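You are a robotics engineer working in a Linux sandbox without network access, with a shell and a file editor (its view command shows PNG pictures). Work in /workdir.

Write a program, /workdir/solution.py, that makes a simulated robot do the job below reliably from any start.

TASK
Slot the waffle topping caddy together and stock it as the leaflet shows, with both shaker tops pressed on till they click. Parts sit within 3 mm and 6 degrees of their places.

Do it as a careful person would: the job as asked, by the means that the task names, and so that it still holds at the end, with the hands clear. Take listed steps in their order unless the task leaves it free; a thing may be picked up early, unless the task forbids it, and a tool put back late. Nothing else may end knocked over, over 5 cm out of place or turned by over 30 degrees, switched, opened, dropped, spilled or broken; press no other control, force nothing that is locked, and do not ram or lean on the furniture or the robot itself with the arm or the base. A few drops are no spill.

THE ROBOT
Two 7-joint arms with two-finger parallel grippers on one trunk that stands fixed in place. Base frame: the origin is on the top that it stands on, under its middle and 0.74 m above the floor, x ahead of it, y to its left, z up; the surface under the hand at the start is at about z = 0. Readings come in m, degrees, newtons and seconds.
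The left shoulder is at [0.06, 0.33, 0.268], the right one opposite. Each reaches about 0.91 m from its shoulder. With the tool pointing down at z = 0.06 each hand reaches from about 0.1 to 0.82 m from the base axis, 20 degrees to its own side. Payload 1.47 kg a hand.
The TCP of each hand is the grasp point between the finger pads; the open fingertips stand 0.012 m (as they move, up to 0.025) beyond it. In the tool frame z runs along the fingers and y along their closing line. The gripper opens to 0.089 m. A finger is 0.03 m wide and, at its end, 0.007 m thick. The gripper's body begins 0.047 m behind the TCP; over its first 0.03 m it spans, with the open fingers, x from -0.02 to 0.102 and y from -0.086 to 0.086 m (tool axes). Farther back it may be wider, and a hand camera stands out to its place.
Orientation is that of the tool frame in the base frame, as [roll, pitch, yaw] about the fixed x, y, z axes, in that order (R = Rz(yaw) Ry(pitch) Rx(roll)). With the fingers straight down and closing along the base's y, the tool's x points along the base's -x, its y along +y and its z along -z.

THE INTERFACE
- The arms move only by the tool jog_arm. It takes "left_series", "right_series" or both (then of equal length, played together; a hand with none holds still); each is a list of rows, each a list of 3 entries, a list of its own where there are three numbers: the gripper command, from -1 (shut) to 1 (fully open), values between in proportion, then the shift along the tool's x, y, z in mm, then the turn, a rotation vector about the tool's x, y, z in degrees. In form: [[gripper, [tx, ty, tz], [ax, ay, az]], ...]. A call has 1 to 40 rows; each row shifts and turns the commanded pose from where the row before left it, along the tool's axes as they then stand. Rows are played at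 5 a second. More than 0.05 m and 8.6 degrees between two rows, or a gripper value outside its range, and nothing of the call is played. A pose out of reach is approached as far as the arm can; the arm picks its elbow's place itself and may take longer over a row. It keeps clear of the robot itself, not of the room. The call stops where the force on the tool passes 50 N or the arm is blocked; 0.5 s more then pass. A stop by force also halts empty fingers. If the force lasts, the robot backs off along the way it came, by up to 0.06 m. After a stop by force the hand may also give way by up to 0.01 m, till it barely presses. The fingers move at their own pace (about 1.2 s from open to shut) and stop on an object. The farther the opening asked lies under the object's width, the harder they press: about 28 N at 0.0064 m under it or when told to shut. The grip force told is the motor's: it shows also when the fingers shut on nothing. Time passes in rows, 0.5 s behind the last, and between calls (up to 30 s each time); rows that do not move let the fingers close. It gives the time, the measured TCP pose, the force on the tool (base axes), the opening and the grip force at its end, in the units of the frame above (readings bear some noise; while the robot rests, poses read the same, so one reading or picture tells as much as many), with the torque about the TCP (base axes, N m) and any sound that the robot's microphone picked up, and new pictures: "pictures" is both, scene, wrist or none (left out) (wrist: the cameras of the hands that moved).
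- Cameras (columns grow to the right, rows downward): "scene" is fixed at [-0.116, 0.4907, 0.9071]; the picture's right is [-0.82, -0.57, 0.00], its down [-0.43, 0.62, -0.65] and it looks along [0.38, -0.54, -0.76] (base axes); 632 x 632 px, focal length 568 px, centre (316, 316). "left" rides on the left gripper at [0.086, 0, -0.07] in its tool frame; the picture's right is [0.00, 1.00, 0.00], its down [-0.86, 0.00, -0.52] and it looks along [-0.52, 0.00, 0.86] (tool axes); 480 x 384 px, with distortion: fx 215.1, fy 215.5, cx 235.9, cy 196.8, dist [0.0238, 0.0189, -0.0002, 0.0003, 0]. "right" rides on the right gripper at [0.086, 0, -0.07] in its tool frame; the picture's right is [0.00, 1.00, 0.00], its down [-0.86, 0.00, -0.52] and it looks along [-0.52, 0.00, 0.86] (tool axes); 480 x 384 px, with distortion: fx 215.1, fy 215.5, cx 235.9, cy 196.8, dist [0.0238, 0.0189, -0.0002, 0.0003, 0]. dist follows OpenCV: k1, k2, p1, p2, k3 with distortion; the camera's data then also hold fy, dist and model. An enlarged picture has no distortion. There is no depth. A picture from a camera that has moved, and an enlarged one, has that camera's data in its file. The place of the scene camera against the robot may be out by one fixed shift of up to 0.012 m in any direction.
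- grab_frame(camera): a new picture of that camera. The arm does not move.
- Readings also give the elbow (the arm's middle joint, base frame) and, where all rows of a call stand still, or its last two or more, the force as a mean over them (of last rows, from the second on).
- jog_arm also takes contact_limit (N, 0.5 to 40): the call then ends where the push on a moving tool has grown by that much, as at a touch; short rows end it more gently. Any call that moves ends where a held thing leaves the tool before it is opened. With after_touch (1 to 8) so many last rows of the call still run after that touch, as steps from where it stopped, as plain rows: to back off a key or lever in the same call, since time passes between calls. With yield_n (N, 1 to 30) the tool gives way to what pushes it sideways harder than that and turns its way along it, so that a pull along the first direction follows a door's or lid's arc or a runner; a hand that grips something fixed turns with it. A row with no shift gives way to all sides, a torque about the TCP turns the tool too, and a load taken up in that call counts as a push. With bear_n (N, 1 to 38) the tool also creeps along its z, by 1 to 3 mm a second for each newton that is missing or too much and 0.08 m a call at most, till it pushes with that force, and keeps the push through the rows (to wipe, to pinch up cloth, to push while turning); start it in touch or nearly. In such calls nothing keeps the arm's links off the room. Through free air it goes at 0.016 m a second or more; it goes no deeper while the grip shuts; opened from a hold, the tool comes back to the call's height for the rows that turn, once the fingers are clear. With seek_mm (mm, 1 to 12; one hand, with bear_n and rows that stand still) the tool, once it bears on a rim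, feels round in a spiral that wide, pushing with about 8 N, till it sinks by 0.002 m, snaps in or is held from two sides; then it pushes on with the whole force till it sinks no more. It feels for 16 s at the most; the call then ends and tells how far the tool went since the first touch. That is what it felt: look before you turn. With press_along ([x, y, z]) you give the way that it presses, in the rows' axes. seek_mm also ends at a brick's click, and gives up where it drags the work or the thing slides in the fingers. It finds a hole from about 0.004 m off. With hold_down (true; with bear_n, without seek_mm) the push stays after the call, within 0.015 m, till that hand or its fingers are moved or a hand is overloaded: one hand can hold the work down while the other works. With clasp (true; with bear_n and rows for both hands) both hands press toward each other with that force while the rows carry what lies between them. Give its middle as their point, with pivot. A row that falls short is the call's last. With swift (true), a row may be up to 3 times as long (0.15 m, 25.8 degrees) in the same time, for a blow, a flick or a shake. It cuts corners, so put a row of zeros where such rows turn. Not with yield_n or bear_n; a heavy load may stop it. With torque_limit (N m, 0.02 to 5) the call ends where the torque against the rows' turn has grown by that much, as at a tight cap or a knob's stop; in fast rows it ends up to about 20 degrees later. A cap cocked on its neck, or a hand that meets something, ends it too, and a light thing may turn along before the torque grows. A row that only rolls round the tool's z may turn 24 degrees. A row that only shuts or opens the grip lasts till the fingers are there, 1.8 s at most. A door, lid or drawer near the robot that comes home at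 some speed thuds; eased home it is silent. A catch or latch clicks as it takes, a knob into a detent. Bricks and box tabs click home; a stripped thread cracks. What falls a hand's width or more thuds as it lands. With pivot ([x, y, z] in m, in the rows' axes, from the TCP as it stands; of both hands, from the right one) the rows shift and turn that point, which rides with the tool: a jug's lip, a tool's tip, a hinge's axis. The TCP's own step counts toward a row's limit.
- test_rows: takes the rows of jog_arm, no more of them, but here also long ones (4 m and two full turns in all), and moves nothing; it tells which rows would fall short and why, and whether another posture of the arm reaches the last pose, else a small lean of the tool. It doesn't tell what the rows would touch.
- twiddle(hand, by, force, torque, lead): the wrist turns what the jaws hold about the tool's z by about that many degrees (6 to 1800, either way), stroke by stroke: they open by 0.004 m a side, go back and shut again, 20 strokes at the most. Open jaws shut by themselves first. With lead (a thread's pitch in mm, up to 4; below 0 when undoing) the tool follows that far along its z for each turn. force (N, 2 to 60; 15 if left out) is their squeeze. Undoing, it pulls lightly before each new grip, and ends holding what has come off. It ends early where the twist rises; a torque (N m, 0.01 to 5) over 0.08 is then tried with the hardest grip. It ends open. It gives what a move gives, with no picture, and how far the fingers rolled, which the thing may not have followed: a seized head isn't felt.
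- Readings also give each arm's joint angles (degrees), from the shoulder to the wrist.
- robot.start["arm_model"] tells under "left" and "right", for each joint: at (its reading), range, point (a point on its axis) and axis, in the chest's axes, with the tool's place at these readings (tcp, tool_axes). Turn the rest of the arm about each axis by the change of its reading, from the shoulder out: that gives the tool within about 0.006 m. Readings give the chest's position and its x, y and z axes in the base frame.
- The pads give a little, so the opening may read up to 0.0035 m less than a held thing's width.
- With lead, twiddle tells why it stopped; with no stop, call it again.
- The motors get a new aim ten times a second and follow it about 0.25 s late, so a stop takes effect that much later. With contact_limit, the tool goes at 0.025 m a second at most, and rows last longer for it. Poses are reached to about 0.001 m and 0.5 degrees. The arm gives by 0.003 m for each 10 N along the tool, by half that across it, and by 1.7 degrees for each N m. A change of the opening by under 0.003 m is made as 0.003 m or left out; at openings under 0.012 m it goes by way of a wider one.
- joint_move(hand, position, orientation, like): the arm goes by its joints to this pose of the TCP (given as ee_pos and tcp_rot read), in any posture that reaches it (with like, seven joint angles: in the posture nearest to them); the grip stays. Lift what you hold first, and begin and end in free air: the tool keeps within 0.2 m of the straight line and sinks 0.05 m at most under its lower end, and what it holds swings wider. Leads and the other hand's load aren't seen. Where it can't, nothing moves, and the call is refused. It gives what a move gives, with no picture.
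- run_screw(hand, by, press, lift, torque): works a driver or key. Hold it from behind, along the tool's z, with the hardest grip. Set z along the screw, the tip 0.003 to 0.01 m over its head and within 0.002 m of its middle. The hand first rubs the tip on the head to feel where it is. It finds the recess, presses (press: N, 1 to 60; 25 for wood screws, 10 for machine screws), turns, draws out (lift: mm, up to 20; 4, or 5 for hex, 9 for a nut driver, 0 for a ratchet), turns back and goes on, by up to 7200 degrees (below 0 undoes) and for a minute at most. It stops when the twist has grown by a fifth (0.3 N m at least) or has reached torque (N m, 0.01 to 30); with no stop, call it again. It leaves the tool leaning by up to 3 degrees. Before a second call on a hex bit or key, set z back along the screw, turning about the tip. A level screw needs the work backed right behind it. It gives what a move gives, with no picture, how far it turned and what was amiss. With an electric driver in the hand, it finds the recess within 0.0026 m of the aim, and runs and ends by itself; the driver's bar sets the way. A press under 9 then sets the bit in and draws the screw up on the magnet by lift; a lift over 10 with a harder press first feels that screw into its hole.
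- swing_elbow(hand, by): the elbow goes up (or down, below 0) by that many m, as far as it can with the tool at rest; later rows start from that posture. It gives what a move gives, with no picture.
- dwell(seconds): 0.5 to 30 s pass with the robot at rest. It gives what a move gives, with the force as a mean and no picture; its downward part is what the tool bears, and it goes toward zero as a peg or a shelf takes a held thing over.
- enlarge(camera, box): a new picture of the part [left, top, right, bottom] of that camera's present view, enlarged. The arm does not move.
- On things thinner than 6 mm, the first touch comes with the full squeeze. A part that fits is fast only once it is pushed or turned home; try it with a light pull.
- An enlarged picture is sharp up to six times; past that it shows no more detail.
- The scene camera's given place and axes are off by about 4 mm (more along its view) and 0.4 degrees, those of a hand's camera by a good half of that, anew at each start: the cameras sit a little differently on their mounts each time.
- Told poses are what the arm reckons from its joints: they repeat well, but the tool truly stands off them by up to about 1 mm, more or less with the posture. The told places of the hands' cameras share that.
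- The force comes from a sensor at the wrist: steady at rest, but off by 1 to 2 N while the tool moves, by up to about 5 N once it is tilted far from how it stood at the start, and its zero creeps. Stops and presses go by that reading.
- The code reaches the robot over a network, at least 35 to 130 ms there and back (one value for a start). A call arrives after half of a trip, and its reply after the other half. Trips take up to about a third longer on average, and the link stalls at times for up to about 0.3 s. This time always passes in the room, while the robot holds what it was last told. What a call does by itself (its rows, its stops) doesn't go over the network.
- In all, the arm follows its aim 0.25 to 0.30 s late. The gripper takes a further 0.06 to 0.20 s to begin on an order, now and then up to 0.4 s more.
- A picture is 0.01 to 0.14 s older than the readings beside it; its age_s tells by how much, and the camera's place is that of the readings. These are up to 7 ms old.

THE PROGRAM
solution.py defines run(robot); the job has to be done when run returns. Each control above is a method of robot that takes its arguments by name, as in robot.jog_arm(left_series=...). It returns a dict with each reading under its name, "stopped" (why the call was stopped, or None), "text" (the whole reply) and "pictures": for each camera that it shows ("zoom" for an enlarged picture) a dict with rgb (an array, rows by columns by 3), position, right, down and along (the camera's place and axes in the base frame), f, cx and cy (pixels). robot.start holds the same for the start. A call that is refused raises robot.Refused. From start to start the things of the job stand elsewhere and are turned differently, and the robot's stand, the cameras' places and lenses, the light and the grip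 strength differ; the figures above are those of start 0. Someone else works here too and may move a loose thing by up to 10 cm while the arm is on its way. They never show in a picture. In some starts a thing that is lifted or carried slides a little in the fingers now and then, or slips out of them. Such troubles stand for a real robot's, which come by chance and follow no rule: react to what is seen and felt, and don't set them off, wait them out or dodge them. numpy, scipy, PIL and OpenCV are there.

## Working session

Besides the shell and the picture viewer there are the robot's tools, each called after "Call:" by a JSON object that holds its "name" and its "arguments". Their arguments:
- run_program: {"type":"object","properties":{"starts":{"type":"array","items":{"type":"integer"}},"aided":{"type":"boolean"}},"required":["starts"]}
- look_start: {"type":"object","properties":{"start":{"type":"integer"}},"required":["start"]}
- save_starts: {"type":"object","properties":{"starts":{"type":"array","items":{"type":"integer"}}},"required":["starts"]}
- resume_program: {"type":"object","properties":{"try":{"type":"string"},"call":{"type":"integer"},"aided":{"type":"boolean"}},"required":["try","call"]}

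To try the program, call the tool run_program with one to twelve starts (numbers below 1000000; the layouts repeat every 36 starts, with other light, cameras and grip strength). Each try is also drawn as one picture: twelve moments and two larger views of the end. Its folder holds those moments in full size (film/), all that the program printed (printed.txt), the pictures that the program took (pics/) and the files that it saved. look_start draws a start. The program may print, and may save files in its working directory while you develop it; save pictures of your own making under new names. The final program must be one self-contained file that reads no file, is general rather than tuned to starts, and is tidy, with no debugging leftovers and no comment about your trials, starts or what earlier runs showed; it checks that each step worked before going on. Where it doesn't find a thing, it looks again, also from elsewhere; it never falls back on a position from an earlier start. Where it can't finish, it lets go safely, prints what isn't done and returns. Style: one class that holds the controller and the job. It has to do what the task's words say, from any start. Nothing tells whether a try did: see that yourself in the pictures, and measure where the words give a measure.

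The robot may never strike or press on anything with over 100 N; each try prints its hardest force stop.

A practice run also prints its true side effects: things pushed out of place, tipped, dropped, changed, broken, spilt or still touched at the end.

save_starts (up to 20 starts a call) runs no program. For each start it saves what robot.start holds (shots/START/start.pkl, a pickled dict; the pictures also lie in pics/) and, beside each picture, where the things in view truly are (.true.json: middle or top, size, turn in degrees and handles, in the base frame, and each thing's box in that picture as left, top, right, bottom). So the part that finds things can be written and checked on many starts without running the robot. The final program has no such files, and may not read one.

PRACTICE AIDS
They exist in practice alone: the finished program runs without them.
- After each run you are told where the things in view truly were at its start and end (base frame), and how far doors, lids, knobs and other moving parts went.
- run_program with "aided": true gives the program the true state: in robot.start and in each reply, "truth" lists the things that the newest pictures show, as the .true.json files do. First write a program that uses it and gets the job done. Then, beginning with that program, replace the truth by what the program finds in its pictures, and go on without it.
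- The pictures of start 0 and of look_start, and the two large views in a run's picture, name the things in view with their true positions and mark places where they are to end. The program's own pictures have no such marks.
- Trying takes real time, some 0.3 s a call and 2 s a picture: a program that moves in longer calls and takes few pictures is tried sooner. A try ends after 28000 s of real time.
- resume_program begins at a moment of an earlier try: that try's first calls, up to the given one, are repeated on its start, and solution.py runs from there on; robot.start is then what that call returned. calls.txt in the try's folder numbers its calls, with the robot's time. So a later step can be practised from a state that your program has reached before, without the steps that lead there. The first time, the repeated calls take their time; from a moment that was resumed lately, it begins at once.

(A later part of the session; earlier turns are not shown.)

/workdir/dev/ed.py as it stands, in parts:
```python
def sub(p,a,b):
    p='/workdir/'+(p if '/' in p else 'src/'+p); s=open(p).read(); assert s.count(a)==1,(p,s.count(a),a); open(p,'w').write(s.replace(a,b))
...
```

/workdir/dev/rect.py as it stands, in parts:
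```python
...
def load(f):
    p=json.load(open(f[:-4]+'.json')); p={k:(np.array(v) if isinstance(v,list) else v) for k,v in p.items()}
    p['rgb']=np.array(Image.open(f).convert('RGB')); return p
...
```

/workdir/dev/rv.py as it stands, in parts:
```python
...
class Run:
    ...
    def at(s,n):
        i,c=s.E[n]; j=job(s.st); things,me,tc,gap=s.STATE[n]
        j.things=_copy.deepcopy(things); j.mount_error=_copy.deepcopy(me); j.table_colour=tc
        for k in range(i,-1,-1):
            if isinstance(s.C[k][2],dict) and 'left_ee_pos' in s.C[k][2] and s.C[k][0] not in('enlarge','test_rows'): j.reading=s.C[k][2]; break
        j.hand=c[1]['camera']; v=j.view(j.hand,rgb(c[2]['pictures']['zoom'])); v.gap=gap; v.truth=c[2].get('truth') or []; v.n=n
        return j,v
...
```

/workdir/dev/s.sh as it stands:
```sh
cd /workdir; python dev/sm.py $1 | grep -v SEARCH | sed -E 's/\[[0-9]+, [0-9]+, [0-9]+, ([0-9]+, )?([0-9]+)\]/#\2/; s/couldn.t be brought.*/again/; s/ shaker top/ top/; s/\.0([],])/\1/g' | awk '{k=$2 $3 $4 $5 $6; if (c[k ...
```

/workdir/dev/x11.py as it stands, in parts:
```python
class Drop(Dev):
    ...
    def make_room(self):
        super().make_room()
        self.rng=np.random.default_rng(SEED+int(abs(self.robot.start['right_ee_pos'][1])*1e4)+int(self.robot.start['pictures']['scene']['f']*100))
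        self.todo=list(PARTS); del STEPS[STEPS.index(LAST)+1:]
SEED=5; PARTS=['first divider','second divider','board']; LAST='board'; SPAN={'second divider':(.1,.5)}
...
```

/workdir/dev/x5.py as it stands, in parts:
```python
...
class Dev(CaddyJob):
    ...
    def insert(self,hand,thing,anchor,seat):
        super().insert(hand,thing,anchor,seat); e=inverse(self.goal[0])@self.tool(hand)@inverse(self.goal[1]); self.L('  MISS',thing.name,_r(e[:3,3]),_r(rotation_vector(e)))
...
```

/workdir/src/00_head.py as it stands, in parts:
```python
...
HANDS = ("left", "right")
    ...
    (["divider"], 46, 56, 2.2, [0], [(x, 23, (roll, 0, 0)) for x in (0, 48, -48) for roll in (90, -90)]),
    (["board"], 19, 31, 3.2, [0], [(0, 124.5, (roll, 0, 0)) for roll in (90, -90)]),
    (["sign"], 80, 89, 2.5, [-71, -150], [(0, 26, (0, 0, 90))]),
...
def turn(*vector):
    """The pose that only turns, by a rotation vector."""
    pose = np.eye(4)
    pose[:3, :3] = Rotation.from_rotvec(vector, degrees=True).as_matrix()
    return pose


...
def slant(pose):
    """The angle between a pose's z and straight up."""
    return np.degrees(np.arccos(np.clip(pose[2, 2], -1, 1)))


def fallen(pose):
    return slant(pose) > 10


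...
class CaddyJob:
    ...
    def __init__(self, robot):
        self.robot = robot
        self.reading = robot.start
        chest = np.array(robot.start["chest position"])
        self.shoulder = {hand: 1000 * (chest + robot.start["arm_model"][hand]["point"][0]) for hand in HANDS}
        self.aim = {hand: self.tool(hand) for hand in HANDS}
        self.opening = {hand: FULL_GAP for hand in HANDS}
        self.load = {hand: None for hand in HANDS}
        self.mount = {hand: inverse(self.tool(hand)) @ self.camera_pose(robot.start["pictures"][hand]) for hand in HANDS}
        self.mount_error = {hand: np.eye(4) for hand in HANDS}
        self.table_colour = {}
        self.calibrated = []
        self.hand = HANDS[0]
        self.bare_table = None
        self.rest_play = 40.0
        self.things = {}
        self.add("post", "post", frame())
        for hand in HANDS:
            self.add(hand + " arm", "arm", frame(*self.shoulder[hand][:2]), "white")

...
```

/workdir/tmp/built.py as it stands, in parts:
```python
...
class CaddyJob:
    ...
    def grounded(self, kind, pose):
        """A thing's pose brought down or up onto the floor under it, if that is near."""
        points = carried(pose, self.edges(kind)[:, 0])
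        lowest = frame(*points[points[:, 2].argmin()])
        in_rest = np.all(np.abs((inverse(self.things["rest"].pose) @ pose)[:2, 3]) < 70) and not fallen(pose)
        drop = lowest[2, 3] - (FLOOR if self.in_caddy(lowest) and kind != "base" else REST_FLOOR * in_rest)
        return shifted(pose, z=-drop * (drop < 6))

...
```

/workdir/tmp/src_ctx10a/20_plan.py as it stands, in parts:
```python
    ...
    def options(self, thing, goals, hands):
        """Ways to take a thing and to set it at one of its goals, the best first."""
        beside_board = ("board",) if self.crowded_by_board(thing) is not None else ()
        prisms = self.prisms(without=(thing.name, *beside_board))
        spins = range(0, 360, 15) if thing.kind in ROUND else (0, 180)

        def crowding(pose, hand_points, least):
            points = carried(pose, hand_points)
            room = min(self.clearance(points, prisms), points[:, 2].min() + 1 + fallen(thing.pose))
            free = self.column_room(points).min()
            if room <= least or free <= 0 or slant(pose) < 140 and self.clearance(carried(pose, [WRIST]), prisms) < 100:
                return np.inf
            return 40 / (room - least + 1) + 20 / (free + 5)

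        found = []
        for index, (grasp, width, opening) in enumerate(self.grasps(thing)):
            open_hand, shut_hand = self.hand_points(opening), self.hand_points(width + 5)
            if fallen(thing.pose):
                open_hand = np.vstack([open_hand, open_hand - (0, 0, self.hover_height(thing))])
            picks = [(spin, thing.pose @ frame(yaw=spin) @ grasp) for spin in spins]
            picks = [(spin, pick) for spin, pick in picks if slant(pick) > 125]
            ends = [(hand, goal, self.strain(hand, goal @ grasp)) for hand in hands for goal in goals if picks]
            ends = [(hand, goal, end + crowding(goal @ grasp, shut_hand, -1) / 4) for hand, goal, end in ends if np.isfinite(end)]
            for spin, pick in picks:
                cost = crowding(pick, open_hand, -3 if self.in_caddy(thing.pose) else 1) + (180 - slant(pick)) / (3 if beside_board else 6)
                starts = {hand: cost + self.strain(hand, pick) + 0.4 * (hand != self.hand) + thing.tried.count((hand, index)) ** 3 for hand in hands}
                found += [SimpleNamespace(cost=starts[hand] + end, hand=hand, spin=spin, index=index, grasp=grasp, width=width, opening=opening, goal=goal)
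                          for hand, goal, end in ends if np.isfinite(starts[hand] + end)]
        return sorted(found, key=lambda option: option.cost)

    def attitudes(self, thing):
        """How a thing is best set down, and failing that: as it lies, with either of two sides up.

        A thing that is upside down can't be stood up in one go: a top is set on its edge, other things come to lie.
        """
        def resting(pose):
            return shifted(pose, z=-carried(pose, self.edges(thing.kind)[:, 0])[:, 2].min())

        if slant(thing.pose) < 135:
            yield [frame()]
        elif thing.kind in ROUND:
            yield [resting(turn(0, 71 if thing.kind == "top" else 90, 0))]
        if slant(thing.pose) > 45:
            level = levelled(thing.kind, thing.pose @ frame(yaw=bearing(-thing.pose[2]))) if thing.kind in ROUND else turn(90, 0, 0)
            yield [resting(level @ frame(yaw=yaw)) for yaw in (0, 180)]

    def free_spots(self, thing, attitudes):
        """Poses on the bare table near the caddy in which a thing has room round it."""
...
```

```bash
cd /workdir; python - <<'E'
import sys; sys.path.insert(0,'dev')
from ed import *
sub('src/00_head.py','''    (["board"], 19, 31''','''    (["divider"], 6, 20, 16, [0], [(0, 0, (180, 0, 0))]),
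    (["board"], 19, 31''')
sub('src/20_plan.py','''            yield [resting(turn(0, 71 if thing.kind == "top" else 90, 0))]
''','''            yield [resting(turn(0, 71 if thing.kind == "top" else 90, 0))]
        elif thing.kind == "divider":
            yield [resting(turn(roll, 0, 0)) for roll in (142, -142)]
''')
sub('src/20_plan.py','''a top is set on its edge, other things come to lie.''','''a top or divider is set on edge to tip over, other things come to lie.''')
sub('src/20_plan.py','''            ends = [(hand, goal, end + crowding(goal @ grasp, shut_hand, -1) / 4) for''','''            ends = [(hand, goal, end + crowding(goal @ grasp, shut_hand, -1) / 4 + one_sided(goal)) for''')
sub('src/20_plan.py','''        found = []
        for index, (grasp''','''        def one_sided(goal):
            """A thing that is only laid down lies best where either hand can go on with it."""
            return abs(goal[1, 3]) / 25 * (fallen(goal) and thing.kind != "top")

        found = []
        for index, (grasp''')
import pickle
K=[round(pickle.load(open(f'runs/054_start{s}/rec.pkl','rb'))[0]['pictures']['scene']['f'],2) for s in (142,143)]
print(K)
sub('dev/x11.py',"        self.todo=list(PARTS);","        if ONLY and round(self.robot.start['pictures']['scene']['f'],2) not in ONLY: return\n        self.todo=list(PARTS);")
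sub('dev/x11.py',"SEED=5;",f"ONLY={K}\nSEED=5;")
E
cat > /tmp/t.py <<'E'
__name__='x'
exec(open('/workdir/dev/mc.py').read())
for d,name in (('/workdir/runs/054_start142','second divider'),('/workdir/runs/054_start143','second divider')):
  R=Run(d); EX,bt=pickle.load(open(d+'/ex.pkl','rb'))
  for e in [e for e in EX if e[1]==name][:3]:
    j,v=R.at(e[0][-1]); j.bare_table=bt; th=j.things[name]; th.lost=False; th.pose=j.grounded('divider',e[4])
    print(round(slant(th.pose)),[(len(O),O and (O[0].hand,O[0].index,round(O[0].cost),O[0].goal[:3,3].round())) for O in (j.options(th,j.free_spots(th,A),HANDS) for A in j.attitudes(th))])
E
python /tmp/t.py; python dev/build.py x_rec.py x_aid.py x5.py x11.py
```

```text
[532.2, 613.8]
180 [(0, []), (0, [])]
180 [(476, ('right', 14, 3, array([430.,  -6.,  38.]))), (0, [])]
180 [(476, ('right', 14, 3, array([430.,  -6.,  38.]))), (0, [])]
97 [(0, []), (0, [])]
90 [(0, []), (186, ('right', 13, 18, array([558., 120.,   3.])))]
90 [(0, []), (137, ('right', 8, 16, array([582.,  80.,   3.])))]
1961 lines
```

Call:
{"name": "run_program", "arguments": {"starts": [142,143,147,150,151,152,153,154,155,156,157,158], "aided": true}}

```text
start 142: the program ran to its end; ended at 1315 s after 840 calls; force stops 0; side effects: none; picture: runs/055_start142/film.png
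truly, at the start (base frame, m): cross divider middle [0.232, -0.169, 0.028], turned -119.0 degrees; handle board middle [0.28, -0.195, 0.072], turned -119.0 degrees; toppings sign middle [0.167, -0.457, 0.022], turned -27.0 degrees; sugar shaker middle [0.391, -0.591, 0.043], turned 44.0 degrees; cinnamon shaker middle [0.504, -0.348, 0.043], turned -159.0 degrees; strawberry sauce bottle middle [0.477, -0.428, 0.065], turned -70.0 degrees; caramel sauce bottle middle [0.189, -0.551, 0.065], turned -114.0 degrees; sprinkles jar middle [0.441, -0.846, 0.044], turned 93.0 degrees; blueberry jar middle [0.411, -0.674, 0.044], turned 48.0 degrees; shaker top middle [0.192, -0.38, 0.009], turned -10.0 degrees; shaker top middle [0.269, -0.687, 0.009], turned -128.0 degrees; scrap tray middle [0.38, 0.158, 0.015], turned -86.0 degrees; divider rest middle [0.232, -0.169, 0.011], turned -119.0 degrees
truly, at the end (base frame, m): cross divider middle [0.309, -0.38, 0.031], turned -176.0 degrees; cross divider middle [0.313, -0.446, 0.031], turned 4.0 degrees; handle board middle [0.311, -0.413, 0.075], turned 94.0 degrees; toppings sign middle [0.371, -0.24, 0.022], turned 30.0 degrees; sugar shaker middle [0.391, -0.591, 0.043], turned 44.0 degrees; cinnamon shaker middle [0.504, -0.348, 0.043], turned -159.0 degrees; strawberry sauce bottle middle [0.477, -0.428, 0.065], turned -70.0 degrees; caramel sauce bottle middle [0.189, -0.551, 0.065], turned -114.0 degrees; sprinkles jar middle [0.441, -0.846, 0.044], turned 93.0 degrees; blueberry jar middle [0.411, -0.674, 0.044], turned 48.0 degrees; shaker top middle [0.072, -0.601, 0.009], turned -100.0 degrees; shaker top middle [0.269, -0.687, 0.009], turned -128.0 degrees

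start 143: the program ran to its end; ended at 744 s after 485 calls; force stops 0; side effects: none; picture: runs/055_start143/film.png
truly, at the start (base frame, m): cross divider middle [0.295, 0.256, 0.028], turned -61.0 degrees; cross divider middle [0.344, 0.282, 0.028], turned -61.0 degrees; handle board middle [0.392, 0.309, 0.072], turned -61.0 degrees; toppings sign middle [0.159, 0.059, 0.022], turned 126.0 degrees; sugar shaker middle [0.403, 0.088, 0.043], turned 166.0 degrees; cinnamon shaker middle [0.166, -0.025, 0.043], turned 11.0 degrees; strawberry sauce bottle middle [0.273, -0.271, 0.065], turned 63.0 degrees; caramel sauce bottle middle [0.296, -0.142, 0.065], turned -64.0 degrees; sprinkles jar middle [0.414, -0.323, 0.044], turned 169.0 degrees; blueberry jar middle [0.051, -0.212, 0.044], turned 171.0 degrees; shaker top middle [0.39, -0.167, 0.009], turned -9.0 degrees; shaker top middle [0.105, -0.127, 0.009], turned 47.0 degrees; leaflet middle [0.589, -0.256, 0.133], turned -96.0 degrees; caddy base middle [0.285, 0.043, 0.024], turned -95.0 degrees; divider rest middle [0.344, 0.282, 0.011], turned -61.0 degrees
truly, at the end (base frame, m): cross divider middle [0.288, 0.079, 0.031], turned -5.0 degrees; cross divider middle [0.282, 0.013, 0.031], turned -5.0 degrees; handle board middle [0.284, 0.045, 0.075], turned -95.0 degrees; toppings sign middle [0.159, 0.059, 0.022], turned 126.0 degrees; sugar shaker middle [0.403, 0.088, 0.043], turned 166.0 degrees; cinnamon shaker middle [0.166, -0.025, 0.043], turned 11.0 degrees; strawberry sauce bottle middle [0.273, -0.271, 0.065], turned 63.0 degrees; caramel sauce bottle middle [0.296, -0.142, 0.065], turned -64.0 degrees; sprinkles jar middle [0.414, -0.323, 0.044], turned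 169.0 degrees; blueberry jar middle [0.051, -0.212, 0.044], turned 171.0 degrees; shaker top middle [0.39, -0.167, 0.009], turned -9.0 degrees; shaker top middle [0.105, -0.127, 0.009], turned 47.0 degrees

start 147: the program ran to its end; ended at 1049 s after 751 calls; force stops 0; side effects: none; picture: runs/055_start147/film.png
truly, at the start (base frame, m): cross divider middle [0.215, 0.431, 0.028], turned -108.0 degrees; cross divider middle [0.267, 0.414, 0.028], turned -108.0 degrees; handle board middle [0.32, 0.397, 0.072], turned -108.0 degrees; toppings sign middle [0.148, 0.12, 0.022], turned -90.0 degrees; sugar shaker middle [0.421, 0.076, 0.043], turned 172.0 degrees; cinnamon shaker middle [0.201, -0.152, 0.043], turned 118.0 degrees; strawberry sauce bottle middle [0.392, -0.106, 0.065], turned -84.0 degrees; caramel sauce bottle middle [0.434, -0.353, 0.065], turned -47.0 degrees; sprinkles jar middle [0.428, -0.193, 0.044], turned 29.0 degrees; blueberry jar middle [0.411, 0.182, 0.044], turned 155.0 degrees; shaker top middle [0.056, -0.09, 0.009], turned 167.0 degrees; shaker top middle [0.322, -0.244, 0.009], turned -91.0 degrees; leaflet middle [0.599, -0.188, 0.133], turned -92.0 degrees; scrap tray middle [0.398, 0.663, 0.015], turned -92.0 degrees; caddy base middle [0.273, 0.101, 0.024], turned -92.0 degrees; divider rest middle [0.267, 0.414, 0.011], turned -108.0 degrees
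truly, at the end (base frame, m): cross divider middle [0.275, 0.133, 0.031], turned -2.0 degrees; cross divider middle [0.273, 0.068, 0.031], turned 178.0 degrees; handle board middle [0.273, 0.1, 0.075], turned 88.0 degrees; toppings sign middle [0.274, 0.101, 0.15], turned -91.0 degrees; sugar shaker middle [0.244, 0.168, 0.051], turned -39.0 degrees; cinnamon shaker middle [0.241, 0.038, 0.051], turned -109.0 degrees; strawberry sauce bottle middle [0.308, 0.164, 0.073], turned -26.0 degrees; caramel sauce bottle middle [0.303, 0.036, 0.073], turned -93.0 degrees; sprinkles jar middle [0.242, 0.102, 0.052], turned 56.0 degrees; blueberry jar middle [0.306, 0.098, 0.052], turned 124.0 degrees; shaker top middle [0.241, 0.038, 0.092], turned -105.0 degrees; shaker top middle [0.244, 0.168, 0.092], turned 44.0 degrees

start 150: the program ran to its end; ended at 928 s after 651 calls; force stops 0; side effects: none; picture: runs/055_start150/film.png
truly, at the start (base frame, m): cross divider middle [0.167, -0.053, 0.028], turned -98.0 degrees; cross divider middle [0.222, -0.06, 0.028], turned -98.0 degrees; handle board middle [0.276, -0.068, 0.072], turned -98.0 degrees; toppings sign middle [0.576, -0.231, 0.022], turned 96.0 degrees; sugar shaker middle [0.532, -0.738, 0.043], turned -173.0 degrees; cinnamon shaker middle [0.386, -0.506, 0.043], turned 7.0 degrees; strawberry sauce bottle middle [0.464, -0.283, 0.065], turned 64.0 degrees; caramel sauce bottle middle [0.4, -0.711, 0.065], turned -5.0 degrees; sprinkles jar middle [0.485, -0.566, 0.044], turned 161.0 degrees; blueberry jar middle [0.082, -0.512, 0.044], turned 101.0 degrees; shaker top middle [0.145, -0.254, 0.009], turned 33.0 degrees; shaker top middle [0.192, -0.325, 0.009], turned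 -2.0 degrees; divider rest middle [0.222, -0.06, 0.011], turned -98.0 degrees; scrap tray middle [0.377, 0.23, 0.015], turned -85.0 degrees
truly, at the end (base frame, m): cross divider middle [0.316, -0.31, 0.031], turned -175.0 degrees; cross divider middle [0.322, -0.375, 0.031], turned -175.0 degrees; handle board middle [0.319, -0.343, 0.075], turned 95.0 degrees; toppings sign middle [0.32, -0.342, 0.15], turned -85.0 degrees; sugar shaker middle [0.282, -0.28, 0.051], turned 148.0 degrees; cinnamon shaker middle [0.294, -0.41, 0.051], turned -94.0 degrees; strawberry sauce bottle middle [0.345, -0.275, 0.073], turned 69.0 degrees; caramel sauce bottle middle [0.355, -0.404, 0.073], turned 59.0 degrees; sprinkles jar middle [0.287, -0.346, 0.052], turned 31.0 degrees; blueberry jar middle [0.35, -0.339, 0.052], turned -166.0 degrees; shaker top middle [0.282, -0.28, 0.092], turned 43.0 degrees; shaker top middle [0.294, -0.41, 0.092], turned 169.0 degrees

start 151: the program ran to its end; ended at 958 s after 629 calls; force stops 0; side effects: none; picture: runs/055_start151/film.png
truly, at the start (base frame, m): cross divider middle [0.166, 0.064, 0.028], turned -73.0 degrees; cross divider middle [0.219, 0.08, 0.028], turned -73.0 degrees; handle board middle [0.271, 0.096, 0.072], turned -73.0 degrees; toppings sign middle [0.155, -0.224, 0.022], turned 6.0 degrees; sugar shaker middle [0.457, -0.22, 0.043], turned 51.0 degrees; cinnamon shaker middle [0.42, -0.304, 0.043], turned -89.0 degrees; strawberry sauce bottle middle [0.409, -0.104, 0.065], turned -180.0 degrees; caramel sauce bottle middle [0.341, -0.425, 0.065], turned -81.0 degrees; sprinkles jar middle [0.334, -0.593, 0.044], turned 31.0 degrees; blueberry jar middle [0.224, -0.356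, 0.044], turned 10.0 degrees; shaker top middle [0.076, -0.456, 0.009], turned 98.0 degrees; shaker top middle [0.145, -0.425, 0.009], turned 97.0 degrees; caddy base middle [0.291, -0.145, 0.024], turned -88.0 degrees; divider rest middle [0.219, 0.08, 0.011], turned -73.0 degrees; leaflet middle [0.62, -0.354, 0.133], turned -84.0 degrees
truly, at the end (base frame, m): cross divider middle [0.29, -0.113, 0.031], turned -178.0 degrees; cross divider middle [0.293, -0.178, 0.031], turned 2.0 degrees; handle board middle [0.291, -0.146, 0.075], turned -88.0 degrees; toppings sign middle [0.291, -0.145, 0.15], turned 93.0 degrees; sugar shaker middle [0.258, -0.08, 0.051], turned 173.0 degrees; cinnamon shaker middle [0.264, -0.211, 0.051], turned 137.0 degrees; strawberry sauce bottle middle [0.321, -0.078, 0.073], turned -176.0 degrees; caramel sauce bottle middle [0.326, -0.208, 0.073], turned -79.0 degrees; sprinkles jar middle [0.26, -0.146, 0.052], turned -98.0 degrees; blueberry jar middle [0.323, -0.143, 0.052], turned -3.0 degrees; shaker top middle [0.264, -0.211, 0.092], turned 11.0 degrees; shaker top middle [0.258, -0.08, 0.092], turned -67.0 degrees

start 152: the program ran to its end; ended at 1003 s after 658 calls; force stops 0; side effects: none; picture: runs/055_start152/film.png
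truly, at the start (base frame, m): cross divider middle [0.226, 0.277, 0.028], turned -95.0 degrees; cross divider middle [0.281, 0.273, 0.028], turned -95.0 degrees; handle board middle [0.336, 0.268, 0.072], turned -95.0 degrees; toppings sign middle [0.606, 0.089, 0.022], turned -123.0 degrees; sugar shaker middle [0.126, -0.135, 0.043], turned 160.0 degrees; cinnamon shaker middle [0.163, -0.005, 0.043], turned 166.0 degrees; strawberry sauce bottle middle [0.361, -0.266, 0.065], turned 98.0 degrees; caramel sauce bottle middle [0.111, -0.217, 0.065], turned -74.0 degrees; sprinkles jar middle [0.484, -0.201, 0.044], turned -109.0 degrees; blueberry jar middle [0.29, -0.198, 0.044], turned -129.0 degrees; shaker top middle [0.431, 0.135, 0.009], turned -80.0 degrees; shaker top middle [0.456, 0.013, 0.009], turned 90.0 degrees; caddy base middle [0.305, -0.018, 0.024], turned -84.0 degrees; divider rest middle [0.281, 0.273, 0.011], turned -95.0 degrees; leaflet middle [0.646, -0.212, 0.133], turned -85.0 degrees
truly, at the end (base frame, m): cross divider middle [0.302, 0.015, 0.031], turned -174.0 degrees; cross divider middle [0.309, -0.05, 0.031], turned -174.0 degrees; handle board middle [0.305, -0.019, 0.075], turned -84.0 degrees; toppings sign middle [0.305, -0.018, 0.15], turned 96.0 degrees; sugar shaker middle [0.267, 0.044, 0.051], turned 45.0 degrees; cinnamon shaker middle [0.28, -0.086, 0.051], turned 24.0 degrees; strawberry sauce bottle middle [0.329, 0.05, 0.073], turned 89.0 degrees; caramel sauce bottle middle [0.342, -0.08, 0.073], turned -129.0 degrees; sprinkles jar middle [0.274, -0.021, 0.052], turned 137.0 degrees; blueberry jar middle [0.336, -0.015, 0.052], turned -33.0 degrees; shaker top middle [0.28, -0.086, 0.092], turned 167.0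 degrees; shaker top middle [0.267, 0.044, 0.092], turned -158.0 degrees

start 153: the program ran to its end; ended at 908 s after 599 calls; force stops 0; side effects: none; picture: runs/055_start153/film.png
truly, at the start (base frame, m): cross divider middle [0.288, 0.217, 0.028], turned -58.0 degrees; cross divider middle [0.335, 0.246, 0.028], turned -58.0 degrees; handle board middle [0.382, 0.275, 0.072], turned -58.0 degrees; toppings sign middle [0.17, 0.204, 0.022], turned -132.0 degrees; sugar shaker middle [0.353, -0.226, 0.043], turned -26.0 degrees; cinnamon shaker middle [0.369, 0.086, 0.043], turned -175.0 degrees; strawberry sauce bottle middle [0.349, -0.457, 0.065], turned 73.0 degrees; caramel sauce bottle middle [0.444, -0.211, 0.065], turned 39.0 degrees; sprinkles jar middle [0.474, 0.01, 0.044], turned -29.0 degrees; blueberry jar middle [0.26, -0.154, 0.044], turned 106.0 degrees; shaker top middle [0.391, -0.042, 0.009], turned -17.0 degrees; shaker top middle [0.087, -0.213, 0.009], turned 30.0 degrees; leaflet middle [0.61, -0.255, 0.133], turned -85.0 degrees; caddy base middle [0.26, 0.015, 0.024], turned -86.0 degrees; divider rest middle [0.335, 0.246, 0.011], turned -58.0 degrees
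truly, at the end (base frame, m): cross divider middle [0.258, 0.048, 0.031], turned 4.0 degrees; cross divider middle [0.262, -0.018, 0.031], turned 4.0 degrees; handle board middle [0.26, 0.014, 0.075], turned -86.0 degrees; toppings sign middle [0.26, 0.015, 0.15], turned -85.0 degrees; sugar shaker middle [0.224, 0.078, 0.051], turned 143.0 degrees; cinnamon shaker middle [0.234, -0.053, 0.051], turned -5.0 degrees; strawberry sauce bottle middle [0.287, 0.083, 0.073], turned 106.0 degrees; caramel sauce bottle middle [0.296, -0.047, 0.073], turned -16.0 degrees; sprinkles jar middle [0.229, 0.013, 0.052], turned 51.0 degrees; blueberry jar middle [0.292, 0.016, 0.052], turned -161.0 degrees; shaker top middle [0.224, 0.078, 0.092], turned 93.0 degrees; shaker top middle [0.234, -0.053, 0.092], turned -160.0 degrees

start 154: the program ran to its end; ended at 873 s after 623 calls; force stops 0; side effects: none; picture: runs/055_start154/film.png
truly, at the start (base frame, m): cross divider middle [0.293, 0.21, 0.028], turned -72.0 degrees; cross divider middle [0.345, 0.227, 0.028], turned -72.0 degrees; handle board middle [0.397, 0.244, 0.072], turned -72.0 degrees; sugar shaker middle [0.19, -0.432, 0.043], turned -180.0 degrees; cinnamon shaker middle [0.491, -0.263, 0.043], turned -78.0 degrees; strawberry sauce bottle middle [0.398, -0.295, 0.065], turned -47.0 degrees; caramel sauce bottle middle [0.453, -0.189, 0.065], turned -152.0 degrees; sprinkles jar middle [0.286, -0.245, 0.044], turned 85.0 degrees; blueberry jar middle [0.432, 0.036, 0.044], turned 132.0 degrees; shaker top middle [0.46, -0.093, 0.009], turned 126.0 degrees; shaker top middle [0.206, -0.323, 0.009], turned 154.0 degrees; divider rest middle [0.345, 0.227, 0.011], turned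 -72.0 degrees; caddy base middle [0.281, -0.012, 0.024], turned -84.0 degrees; leaflet middle [0.64, -0.259, 0.133], turned -84.0 degrees
truly, at the end (base frame, m): cross divider middle [0.279, 0.019, 0.031], turned 5.0 degrees; cross divider middle [0.285, -0.046, 0.031], turned 5.0 degrees; handle board middle [0.282, -0.014, 0.075], turned -85.0 degrees; toppings sign middle [0.282, -0.013, 0.15], turned -85.0 degrees; sugar shaker middle [0.244, 0.05, 0.051], turned 50.0 degrees; cinnamon shaker middle [0.256, -0.081, 0.051], turned 152.0 degrees; strawberry sauce bottle middle [0.307, 0.054, 0.073], turned -56.0 degrees; caramel sauce bottle middle [0.32, -0.075, 0.073], turned -87.0 degrees; sprinkles jar middle [0.25, -0.015, 0.052], turned -119.0 degrees; blueberry jar middle [0.314, -0.01, 0.052], turned 138.0 degrees; shaker top middle [0.244, 0.05, 0.092], turned -124.0 degrees; shaker top middle [0.256, -0.081, 0.092], turned -21.0 degrees

start 155: the program ran to its end; ended at 986 s after 676 calls; force stops 0; side effects: none; picture: runs/055_start155/film.png
truly, at the start (base frame, m): cross divider middle [0.205, 0.307, 0.028], turned -109.0 degrees; cross divider middle [0.256, 0.289, 0.028], turned -109.0 degrees; handle board middle [0.308, 0.271, 0.072], turned -109.0 degrees; toppings sign middle [0.078, 0.152, 0.022], turned 140.0 degrees; sugar shaker middle [0.327, -0.101, 0.043], turned -104.0 degrees; cinnamon shaker middle [0.127, -0.057, 0.043], turned -48.0 degrees; strawberry sauce bottle middle [0.451, -0.277, 0.065], turned 125.0 degrees; caramel sauce bottle middle [0.463, 0.044, 0.065], turned -17.0 degrees; sprinkles jar middle [0.324, -0.245, 0.044], turned -179.0 degrees; blueberry jar middle [0.289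, -0.326, 0.044], turned -131.0 degrees; shaker top middle [-0.01, -0.154, 0.009], turned 121.0 degrees; shaker top middle [0.388, -0.026, 0.009], turned 11.0 degrees; leaflet middle [0.602, -0.23, 0.133], turned -89.0 degrees; caddy base middle [0.266, 0.047, 0.024], turned -89.0 degrees; divider rest middle [0.256, 0.289, 0.011], turned -109.0 degrees
truly, at the end (base frame, m): cross divider middle [0.268, 0.079, 0.031], turned 0.0 degrees; cross divider middle [0.267, 0.014, 0.031], turned -180.0 degrees; handle board middle [0.268, 0.046, 0.075], turned 90.0 degrees; toppings sign middle [0.268, 0.047, 0.15], turned -90.0 degrees; sugar shaker middle [0.236, 0.109, 0.051], turned 151.0 degrees; cinnamon shaker middle [0.237, -0.02, 0.051], turned 147.0 degrees; strawberry sauce bottle middle [0.297, 0.112, 0.073], turned -11.0 degrees; caramel sauce bottle middle [0.299, -0.019, 0.073], turned -63.0 degrees; sprinkles jar middle [0.235, 0.046, 0.052], turned 61.0 degrees; blueberry jar middle [0.299, 0.048, 0.052], turned -11.0 degrees; shaker top middle [0.237, -0.02, 0.092], turned 91.0 degrees; shaker top middle [0.236, 0.109, 0.092], turned -129.0 degrees

start 156: the program ran to its end; ended at 914 s after 608 calls; force stops 0; side effects: none; picture: runs/055_start156/film.png
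truly, at the start (base frame, m): cross divider middle [0.211, 0.395, 0.028], turned -117.0 degrees; cross divider middle [0.26, 0.369, 0.028], turned -117.0 degrees; handle board middle [0.309, 0.344, 0.072], turned -117.0 degrees; toppings sign middle [0.415, 0.263, 0.022], turned -103.0 degrees; sugar shaker middle [0.318, -0.356, 0.043], turned -32.0 degrees; cinnamon shaker middle [0.14, -0.203, 0.043], turned 45.0 degrees; strawberry sauce bottle middle [0.394, -0.258, 0.065], turned 86.0 degrees; caramel sauce bottle middle [0.269, -0.187, 0.065], turned -180.0 degrees; sprinkles jar middle [0.239, -0.114, 0.044], turned 150.0 degrees; blueberry jar middle [0.427, 0.062, 0.044], turned 130.0 degrees; shaker top middle [0.371, -0.115, 0.009], turned -128.0 degrees; shaker top middle [0.143, 0.045, 0.009], turned 42.0 degrees; leaflet middle [0.601, -0.188, 0.133], turned -96.0 degrees; caddy base middle [0.294, 0.063, 0.024], turned -90.0 degrees; divider rest middle [0.26, 0.369, 0.011], turned -117.0 degrees
truly, at the end (base frame, m): cross divider middle [0.298, 0.097, 0.031], turned 0.0 degrees; cross divider middle [0.298, 0.032, 0.031], turned 1.0 degrees; handle board middle [0.298, 0.064, 0.075], turned 90.0 degrees; toppings sign middle [0.298, 0.065, 0.15], turned 90.0 degrees; sugar shaker middle [0.266, 0.13, 0.051], turned 148.0 degrees; cinnamon shaker middle [0.266, -0.001, 0.051], turned -150.0 degrees; strawberry sauce bottle middle [0.328, 0.13, 0.073], turned 57.0 degrees; caramel sauce bottle middle [0.329, -0.001, 0.073], turned 59.0 degrees; sprinkles jar middle [0.266, 0.064, 0.052], turned -134.0 degrees; blueberry jar middle [0.329, 0.065, 0.052], turned 130.0 degrees; shaker top middle [0.266, 0.13, 0.092], turned 109.0 degrees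; shaker top middle [0.266, -0.001, 0.092], turned -2.0 degrees

start 157: the program ran to its end; ended at 917 s after 637 calls; force stops 0; side effects: none; picture: runs/055_start157/film.png
truly, at the start (base frame, m): cross divider middle [0.251, 0.159, 0.028], turned -82.0 degrees; cross divider middle [0.305, 0.167, 0.028], turned -82.0 degrees; handle board middle [0.36, 0.174, 0.072], turned -82.0 degrees; toppings sign middle [0.111, -0.029, 0.022], turned -86.0 degrees; sugar shaker middle [0.232, -0.443, 0.043], turned 107.0 degrees; cinnamon shaker middle [0.335, -0.321, 0.043], turned 68.0 degrees; strawberry sauce bottle middle [0.414, -0.332, 0.065], turned -83.0 degrees; caramel sauce bottle middle [0.421, -0.079, 0.065], turned 174.0 degrees; sprinkles jar middle [0.069, -0.488, 0.044], turned 104.0 degrees; blueberry jar middle [0.422, -0.462, 0.044], turned 136.0 degrees; shaker top middle [0.087, -0.141, 0.009], turned 179.0 degrees; shaker top middle [0.435, -0.19, 0.009], turned -27.0 degrees; leaflet middle [0.587, -0.438, 0.133], turned -93.0 degrees; caddy base middle [0.268, -0.141, 0.024], turned -93.0 degrees; divider rest middle [0.305, 0.167, 0.011], turned -82.0 degrees
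truly, at the end (base frame, m): cross divider middle [0.27, -0.108, 0.031], turned -3.0 degrees; cross divider middle [0.267, -0.173, 0.031], turned -3.0 degrees; handle board middle [0.268, -0.14, 0.075], turned -93.0 degrees; toppings sign middle [0.269, -0.14, 0.15], turned -93.0 degrees; sugar shaker middle [0.24, -0.075, 0.051], turned -16.0 degrees; cinnamon shaker middle [0.233, -0.204, 0.051], turned -55.0 degrees; strawberry sauce bottle middle [0.304, -0.076, 0.073], turned -86.0 degrees; caramel sauce bottle middle [0.297, -0.206, 0.073], turned 171.0 degrees; sprinkles jar middle [0.236, -0.139, 0.052], turned 10.0 degrees; blueberry jar middle [0.301, -0.142, 0.052], turned -170.0 degrees; shaker top middle [0.24, -0.075, 0.092], turned 41.0 degrees; shaker top middle [0.233, -0.204, 0.092], turned -120.0 degrees

start 158: the program ran to its end; ended at 909 s after 671 calls; force stops 0; side effects: none; picture: runs/055_start158/film.png
truly, at the start (base frame, m): cross divider middle [0.318, 0.31, 0.028], turned -105.0 degrees; cross divider middle [0.371, 0.296, 0.028], turned -105.0 degrees; handle board middle [0.424, 0.281, 0.072], turned -105.0 degrees; toppings sign middle [0.129, 0.033, 0.022], turned 9.0 degrees; sugar shaker middle [0.321, -0.217, 0.043], turned 16.0 degrees; cinnamon shaker middle [0.392, -0.032, 0.043], turned 62.0 degrees; strawberry sauce bottle middle [0.275, -0.138, 0.065], turned -83.0 degrees; caramel sauce bottle middle [0.403, -0.155, 0.065], turned -48.0 degrees; sprinkles jar middle [0.415, -0.365, 0.044], turned -42.0 degrees; blueberry jar middle [0.2, -0.316, 0.044], turned 112.0 degrees; shaker top middle [0.08, -0.168, 0.009], turned 73.0 degrees; shaker top middle [0.212, -0.214, 0.009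], turned 124.0 degrees; leaflet middle [0.582, -0.282, 0.133], turned -92.0 degrees; divider rest middle [0.371, 0.296, 0.011], turned -105.0 degrees; caddy base middle [0.26, 0.01, 0.024], turned -92.0 degrees
truly, at the end (base frame, m): cross divider middle [0.262, 0.043, 0.031], turned 178.0 degrees; cross divider middle [0.259, -0.023, 0.031], turned 178.0 degrees; handle board middle [0.26, 0.01, 0.075], turned 88.0 degrees; toppings sign middle [0.26, 0.011, 0.15], turned 88.0 degrees; sugar shaker middle [0.231, 0.076, 0.051], turned 179.0 degrees; cinnamon shaker middle [0.226, -0.055, 0.051], turned -136.0 degrees; strawberry sauce bottle middle [0.294, 0.073, 0.073], turned 6.0 degrees; caramel sauce bottle middle [0.289, -0.057, 0.073], turned 55.0 degrees; sprinkles jar middle [0.228, 0.012, 0.052], turned -165.0 degrees; blueberry jar middle [0.292, 0.008, 0.052], turned 79.0 degrees; shaker top middle [0.231, 0.076, 0.092], turned -65.0 degrees; shaker top middle [0.226, -0.055, 0.092], turned 63.0 degrees
```

```bash
cd /workdir; bash dev/s.sh 055 | grep -v "EXAMINE\|cros " | head -120; python dev/st.py 055
```

```text
== 055_start142 done 3 taps 1 1309 s ['2092']
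   132 CAL left False [0, 0, 0] [0, 0, 0]
   132 FREE second top
   178 FREE sign
   238 TROUBLE DROPPED first divider
   274 FREE first divider
   302 FREE-DRAG first divider [-80, 42]
   302 TROUBLE the first divider again
   355 FREE first divider
   383 FREE-DRAG first divider [-20, -1]
   383 TROUBLE the first divider again
   433 FREE first divider
   441 TROUBLE the first divider has moved
   480 FREE first divider
   487 TROUBLE the first divider has moved
   526 FREE first divider
   533 TROUBLE the first divider has moved
   598 FREE-DRAG first divider [-17, -11]
   598 TROUBLE the first divider again
   660 TROUBLE the first divider has moved
   729 TROUBLE the first divider has moved
   901 TROUBLE the first divider again
   997 TROUBLE DROPPED second divider
   1038 FREE second divider
   1056 FREE-DRAG second divider [28, 29]
   1056 TROUBLE the second divider again
   1099 FREE second divider
   1147 TROUBLE the second divider again
   1228 TROUBLE DROPPED board
== 055_start143 done 3 taps 0 736 s ['1244']
   230 TROUBLE DROPPED first divider
   275 FREE first divider
   314 TROUBLE the first divider again
   346 FREE first divider
   403 TROUBLE the first divider again
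   484 TROUBLE DROPPED second divider
   530 FREE second divider
   576 TROUBLE the second divider again
   652 TROUBLE DROPPED board
== 055_start147 done 14 taps 6 1040 s ['1853']
   296 TROUBLE the first divider doesn't go in
   486 TROUBLE the blueberry jar has slid in the left hand
   914 TROUBLE the second top slipped out of the left hand
== 055_start150 done 14 taps 1 917 s ['1698']
   118 CAL left False [0, 0, 0] [0, 0, 0]
   118 FREE first top
   170 FREE second top
   382 TROUBLE the blueberry jar has moved
== 055_start151 done 14 taps 0 948 s ['1691']
   188 FREE second top
   233 FREE sign
== 055_start152 done 14 taps 0 993 s ['1739']
   691 TROUBLE the left hand can't get to the cinnamon shaker
   714 TROUBLE the cinnamon shaker has moved
== 055_start153 done 14 taps 0 898 s ['1591']
== 055_start154 done 14 taps 0 862 s ['1547']
== 055_start155 done 14 taps 4 975 s ['1754']
   577 TROUBLE the caramel bottle has slid in the right hand
== 055_start156 done 14 taps 1 904 s ['1605']
== 055_start157 done 14 taps 0 907 s ['1617']
   277 TROUBLE the second divider slipped out of the left hand
== 055_start158 done 14 taps 2 899 s ['1624']
toppings [-0.52  0.18] [0.26 0.42] [0.9 0.9 1.  1.1]
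sugar [-0.39 -0.32] [1.17 0.35] [1.6 1.7 1.9 2.3]
cinnamon [0.17 0.09] [0.74 0.88] [1.3 1.5 1.6 1.8]
strawberry [-0.43 -0.03] [0.72 0.86] [1.3 1.6 1.6 2. ]
caramel [-0.38  0.11] [0.82 0.79] [1.3 1.4 1.6 1.8]
sprinkles [-0.26 -0.57] [0.56 0.47] [1.1 1.2 1.3 1.5]
blueberry [-0.2   0.45] [0.99 0.58] [1.5 1.5 1.7 1.8]
10 runs; end - seen std [0.38 0.49]
2.3 055_start155 sugar [2.2, -0.2] seen [2.0, 0.5]
1.9 055_start154 sugar [-1.6, -1.0] seen [-1.2, -0.3]
1.8 055_start151 cinnamon [-0.5, 1.8] seen [-0.2, 1.2]
1.7 055_start147 blueberry [1.4, 1.0] seen [1.3, 0.4]
1.6 055_start157 strawberry [-1.3, 1.0] seen [-1.3, 0.6]
1.3 055_start158 sprinkles [-0.9, -1.0] seen [-0.3, -0.2]
1.3 055_start153 strawberry [-1.2, 0.4] seen [-0.9, 0.4]
1.3 055_start152 caramel [0.5, -1.2] seen [0.8, -0.4]
```

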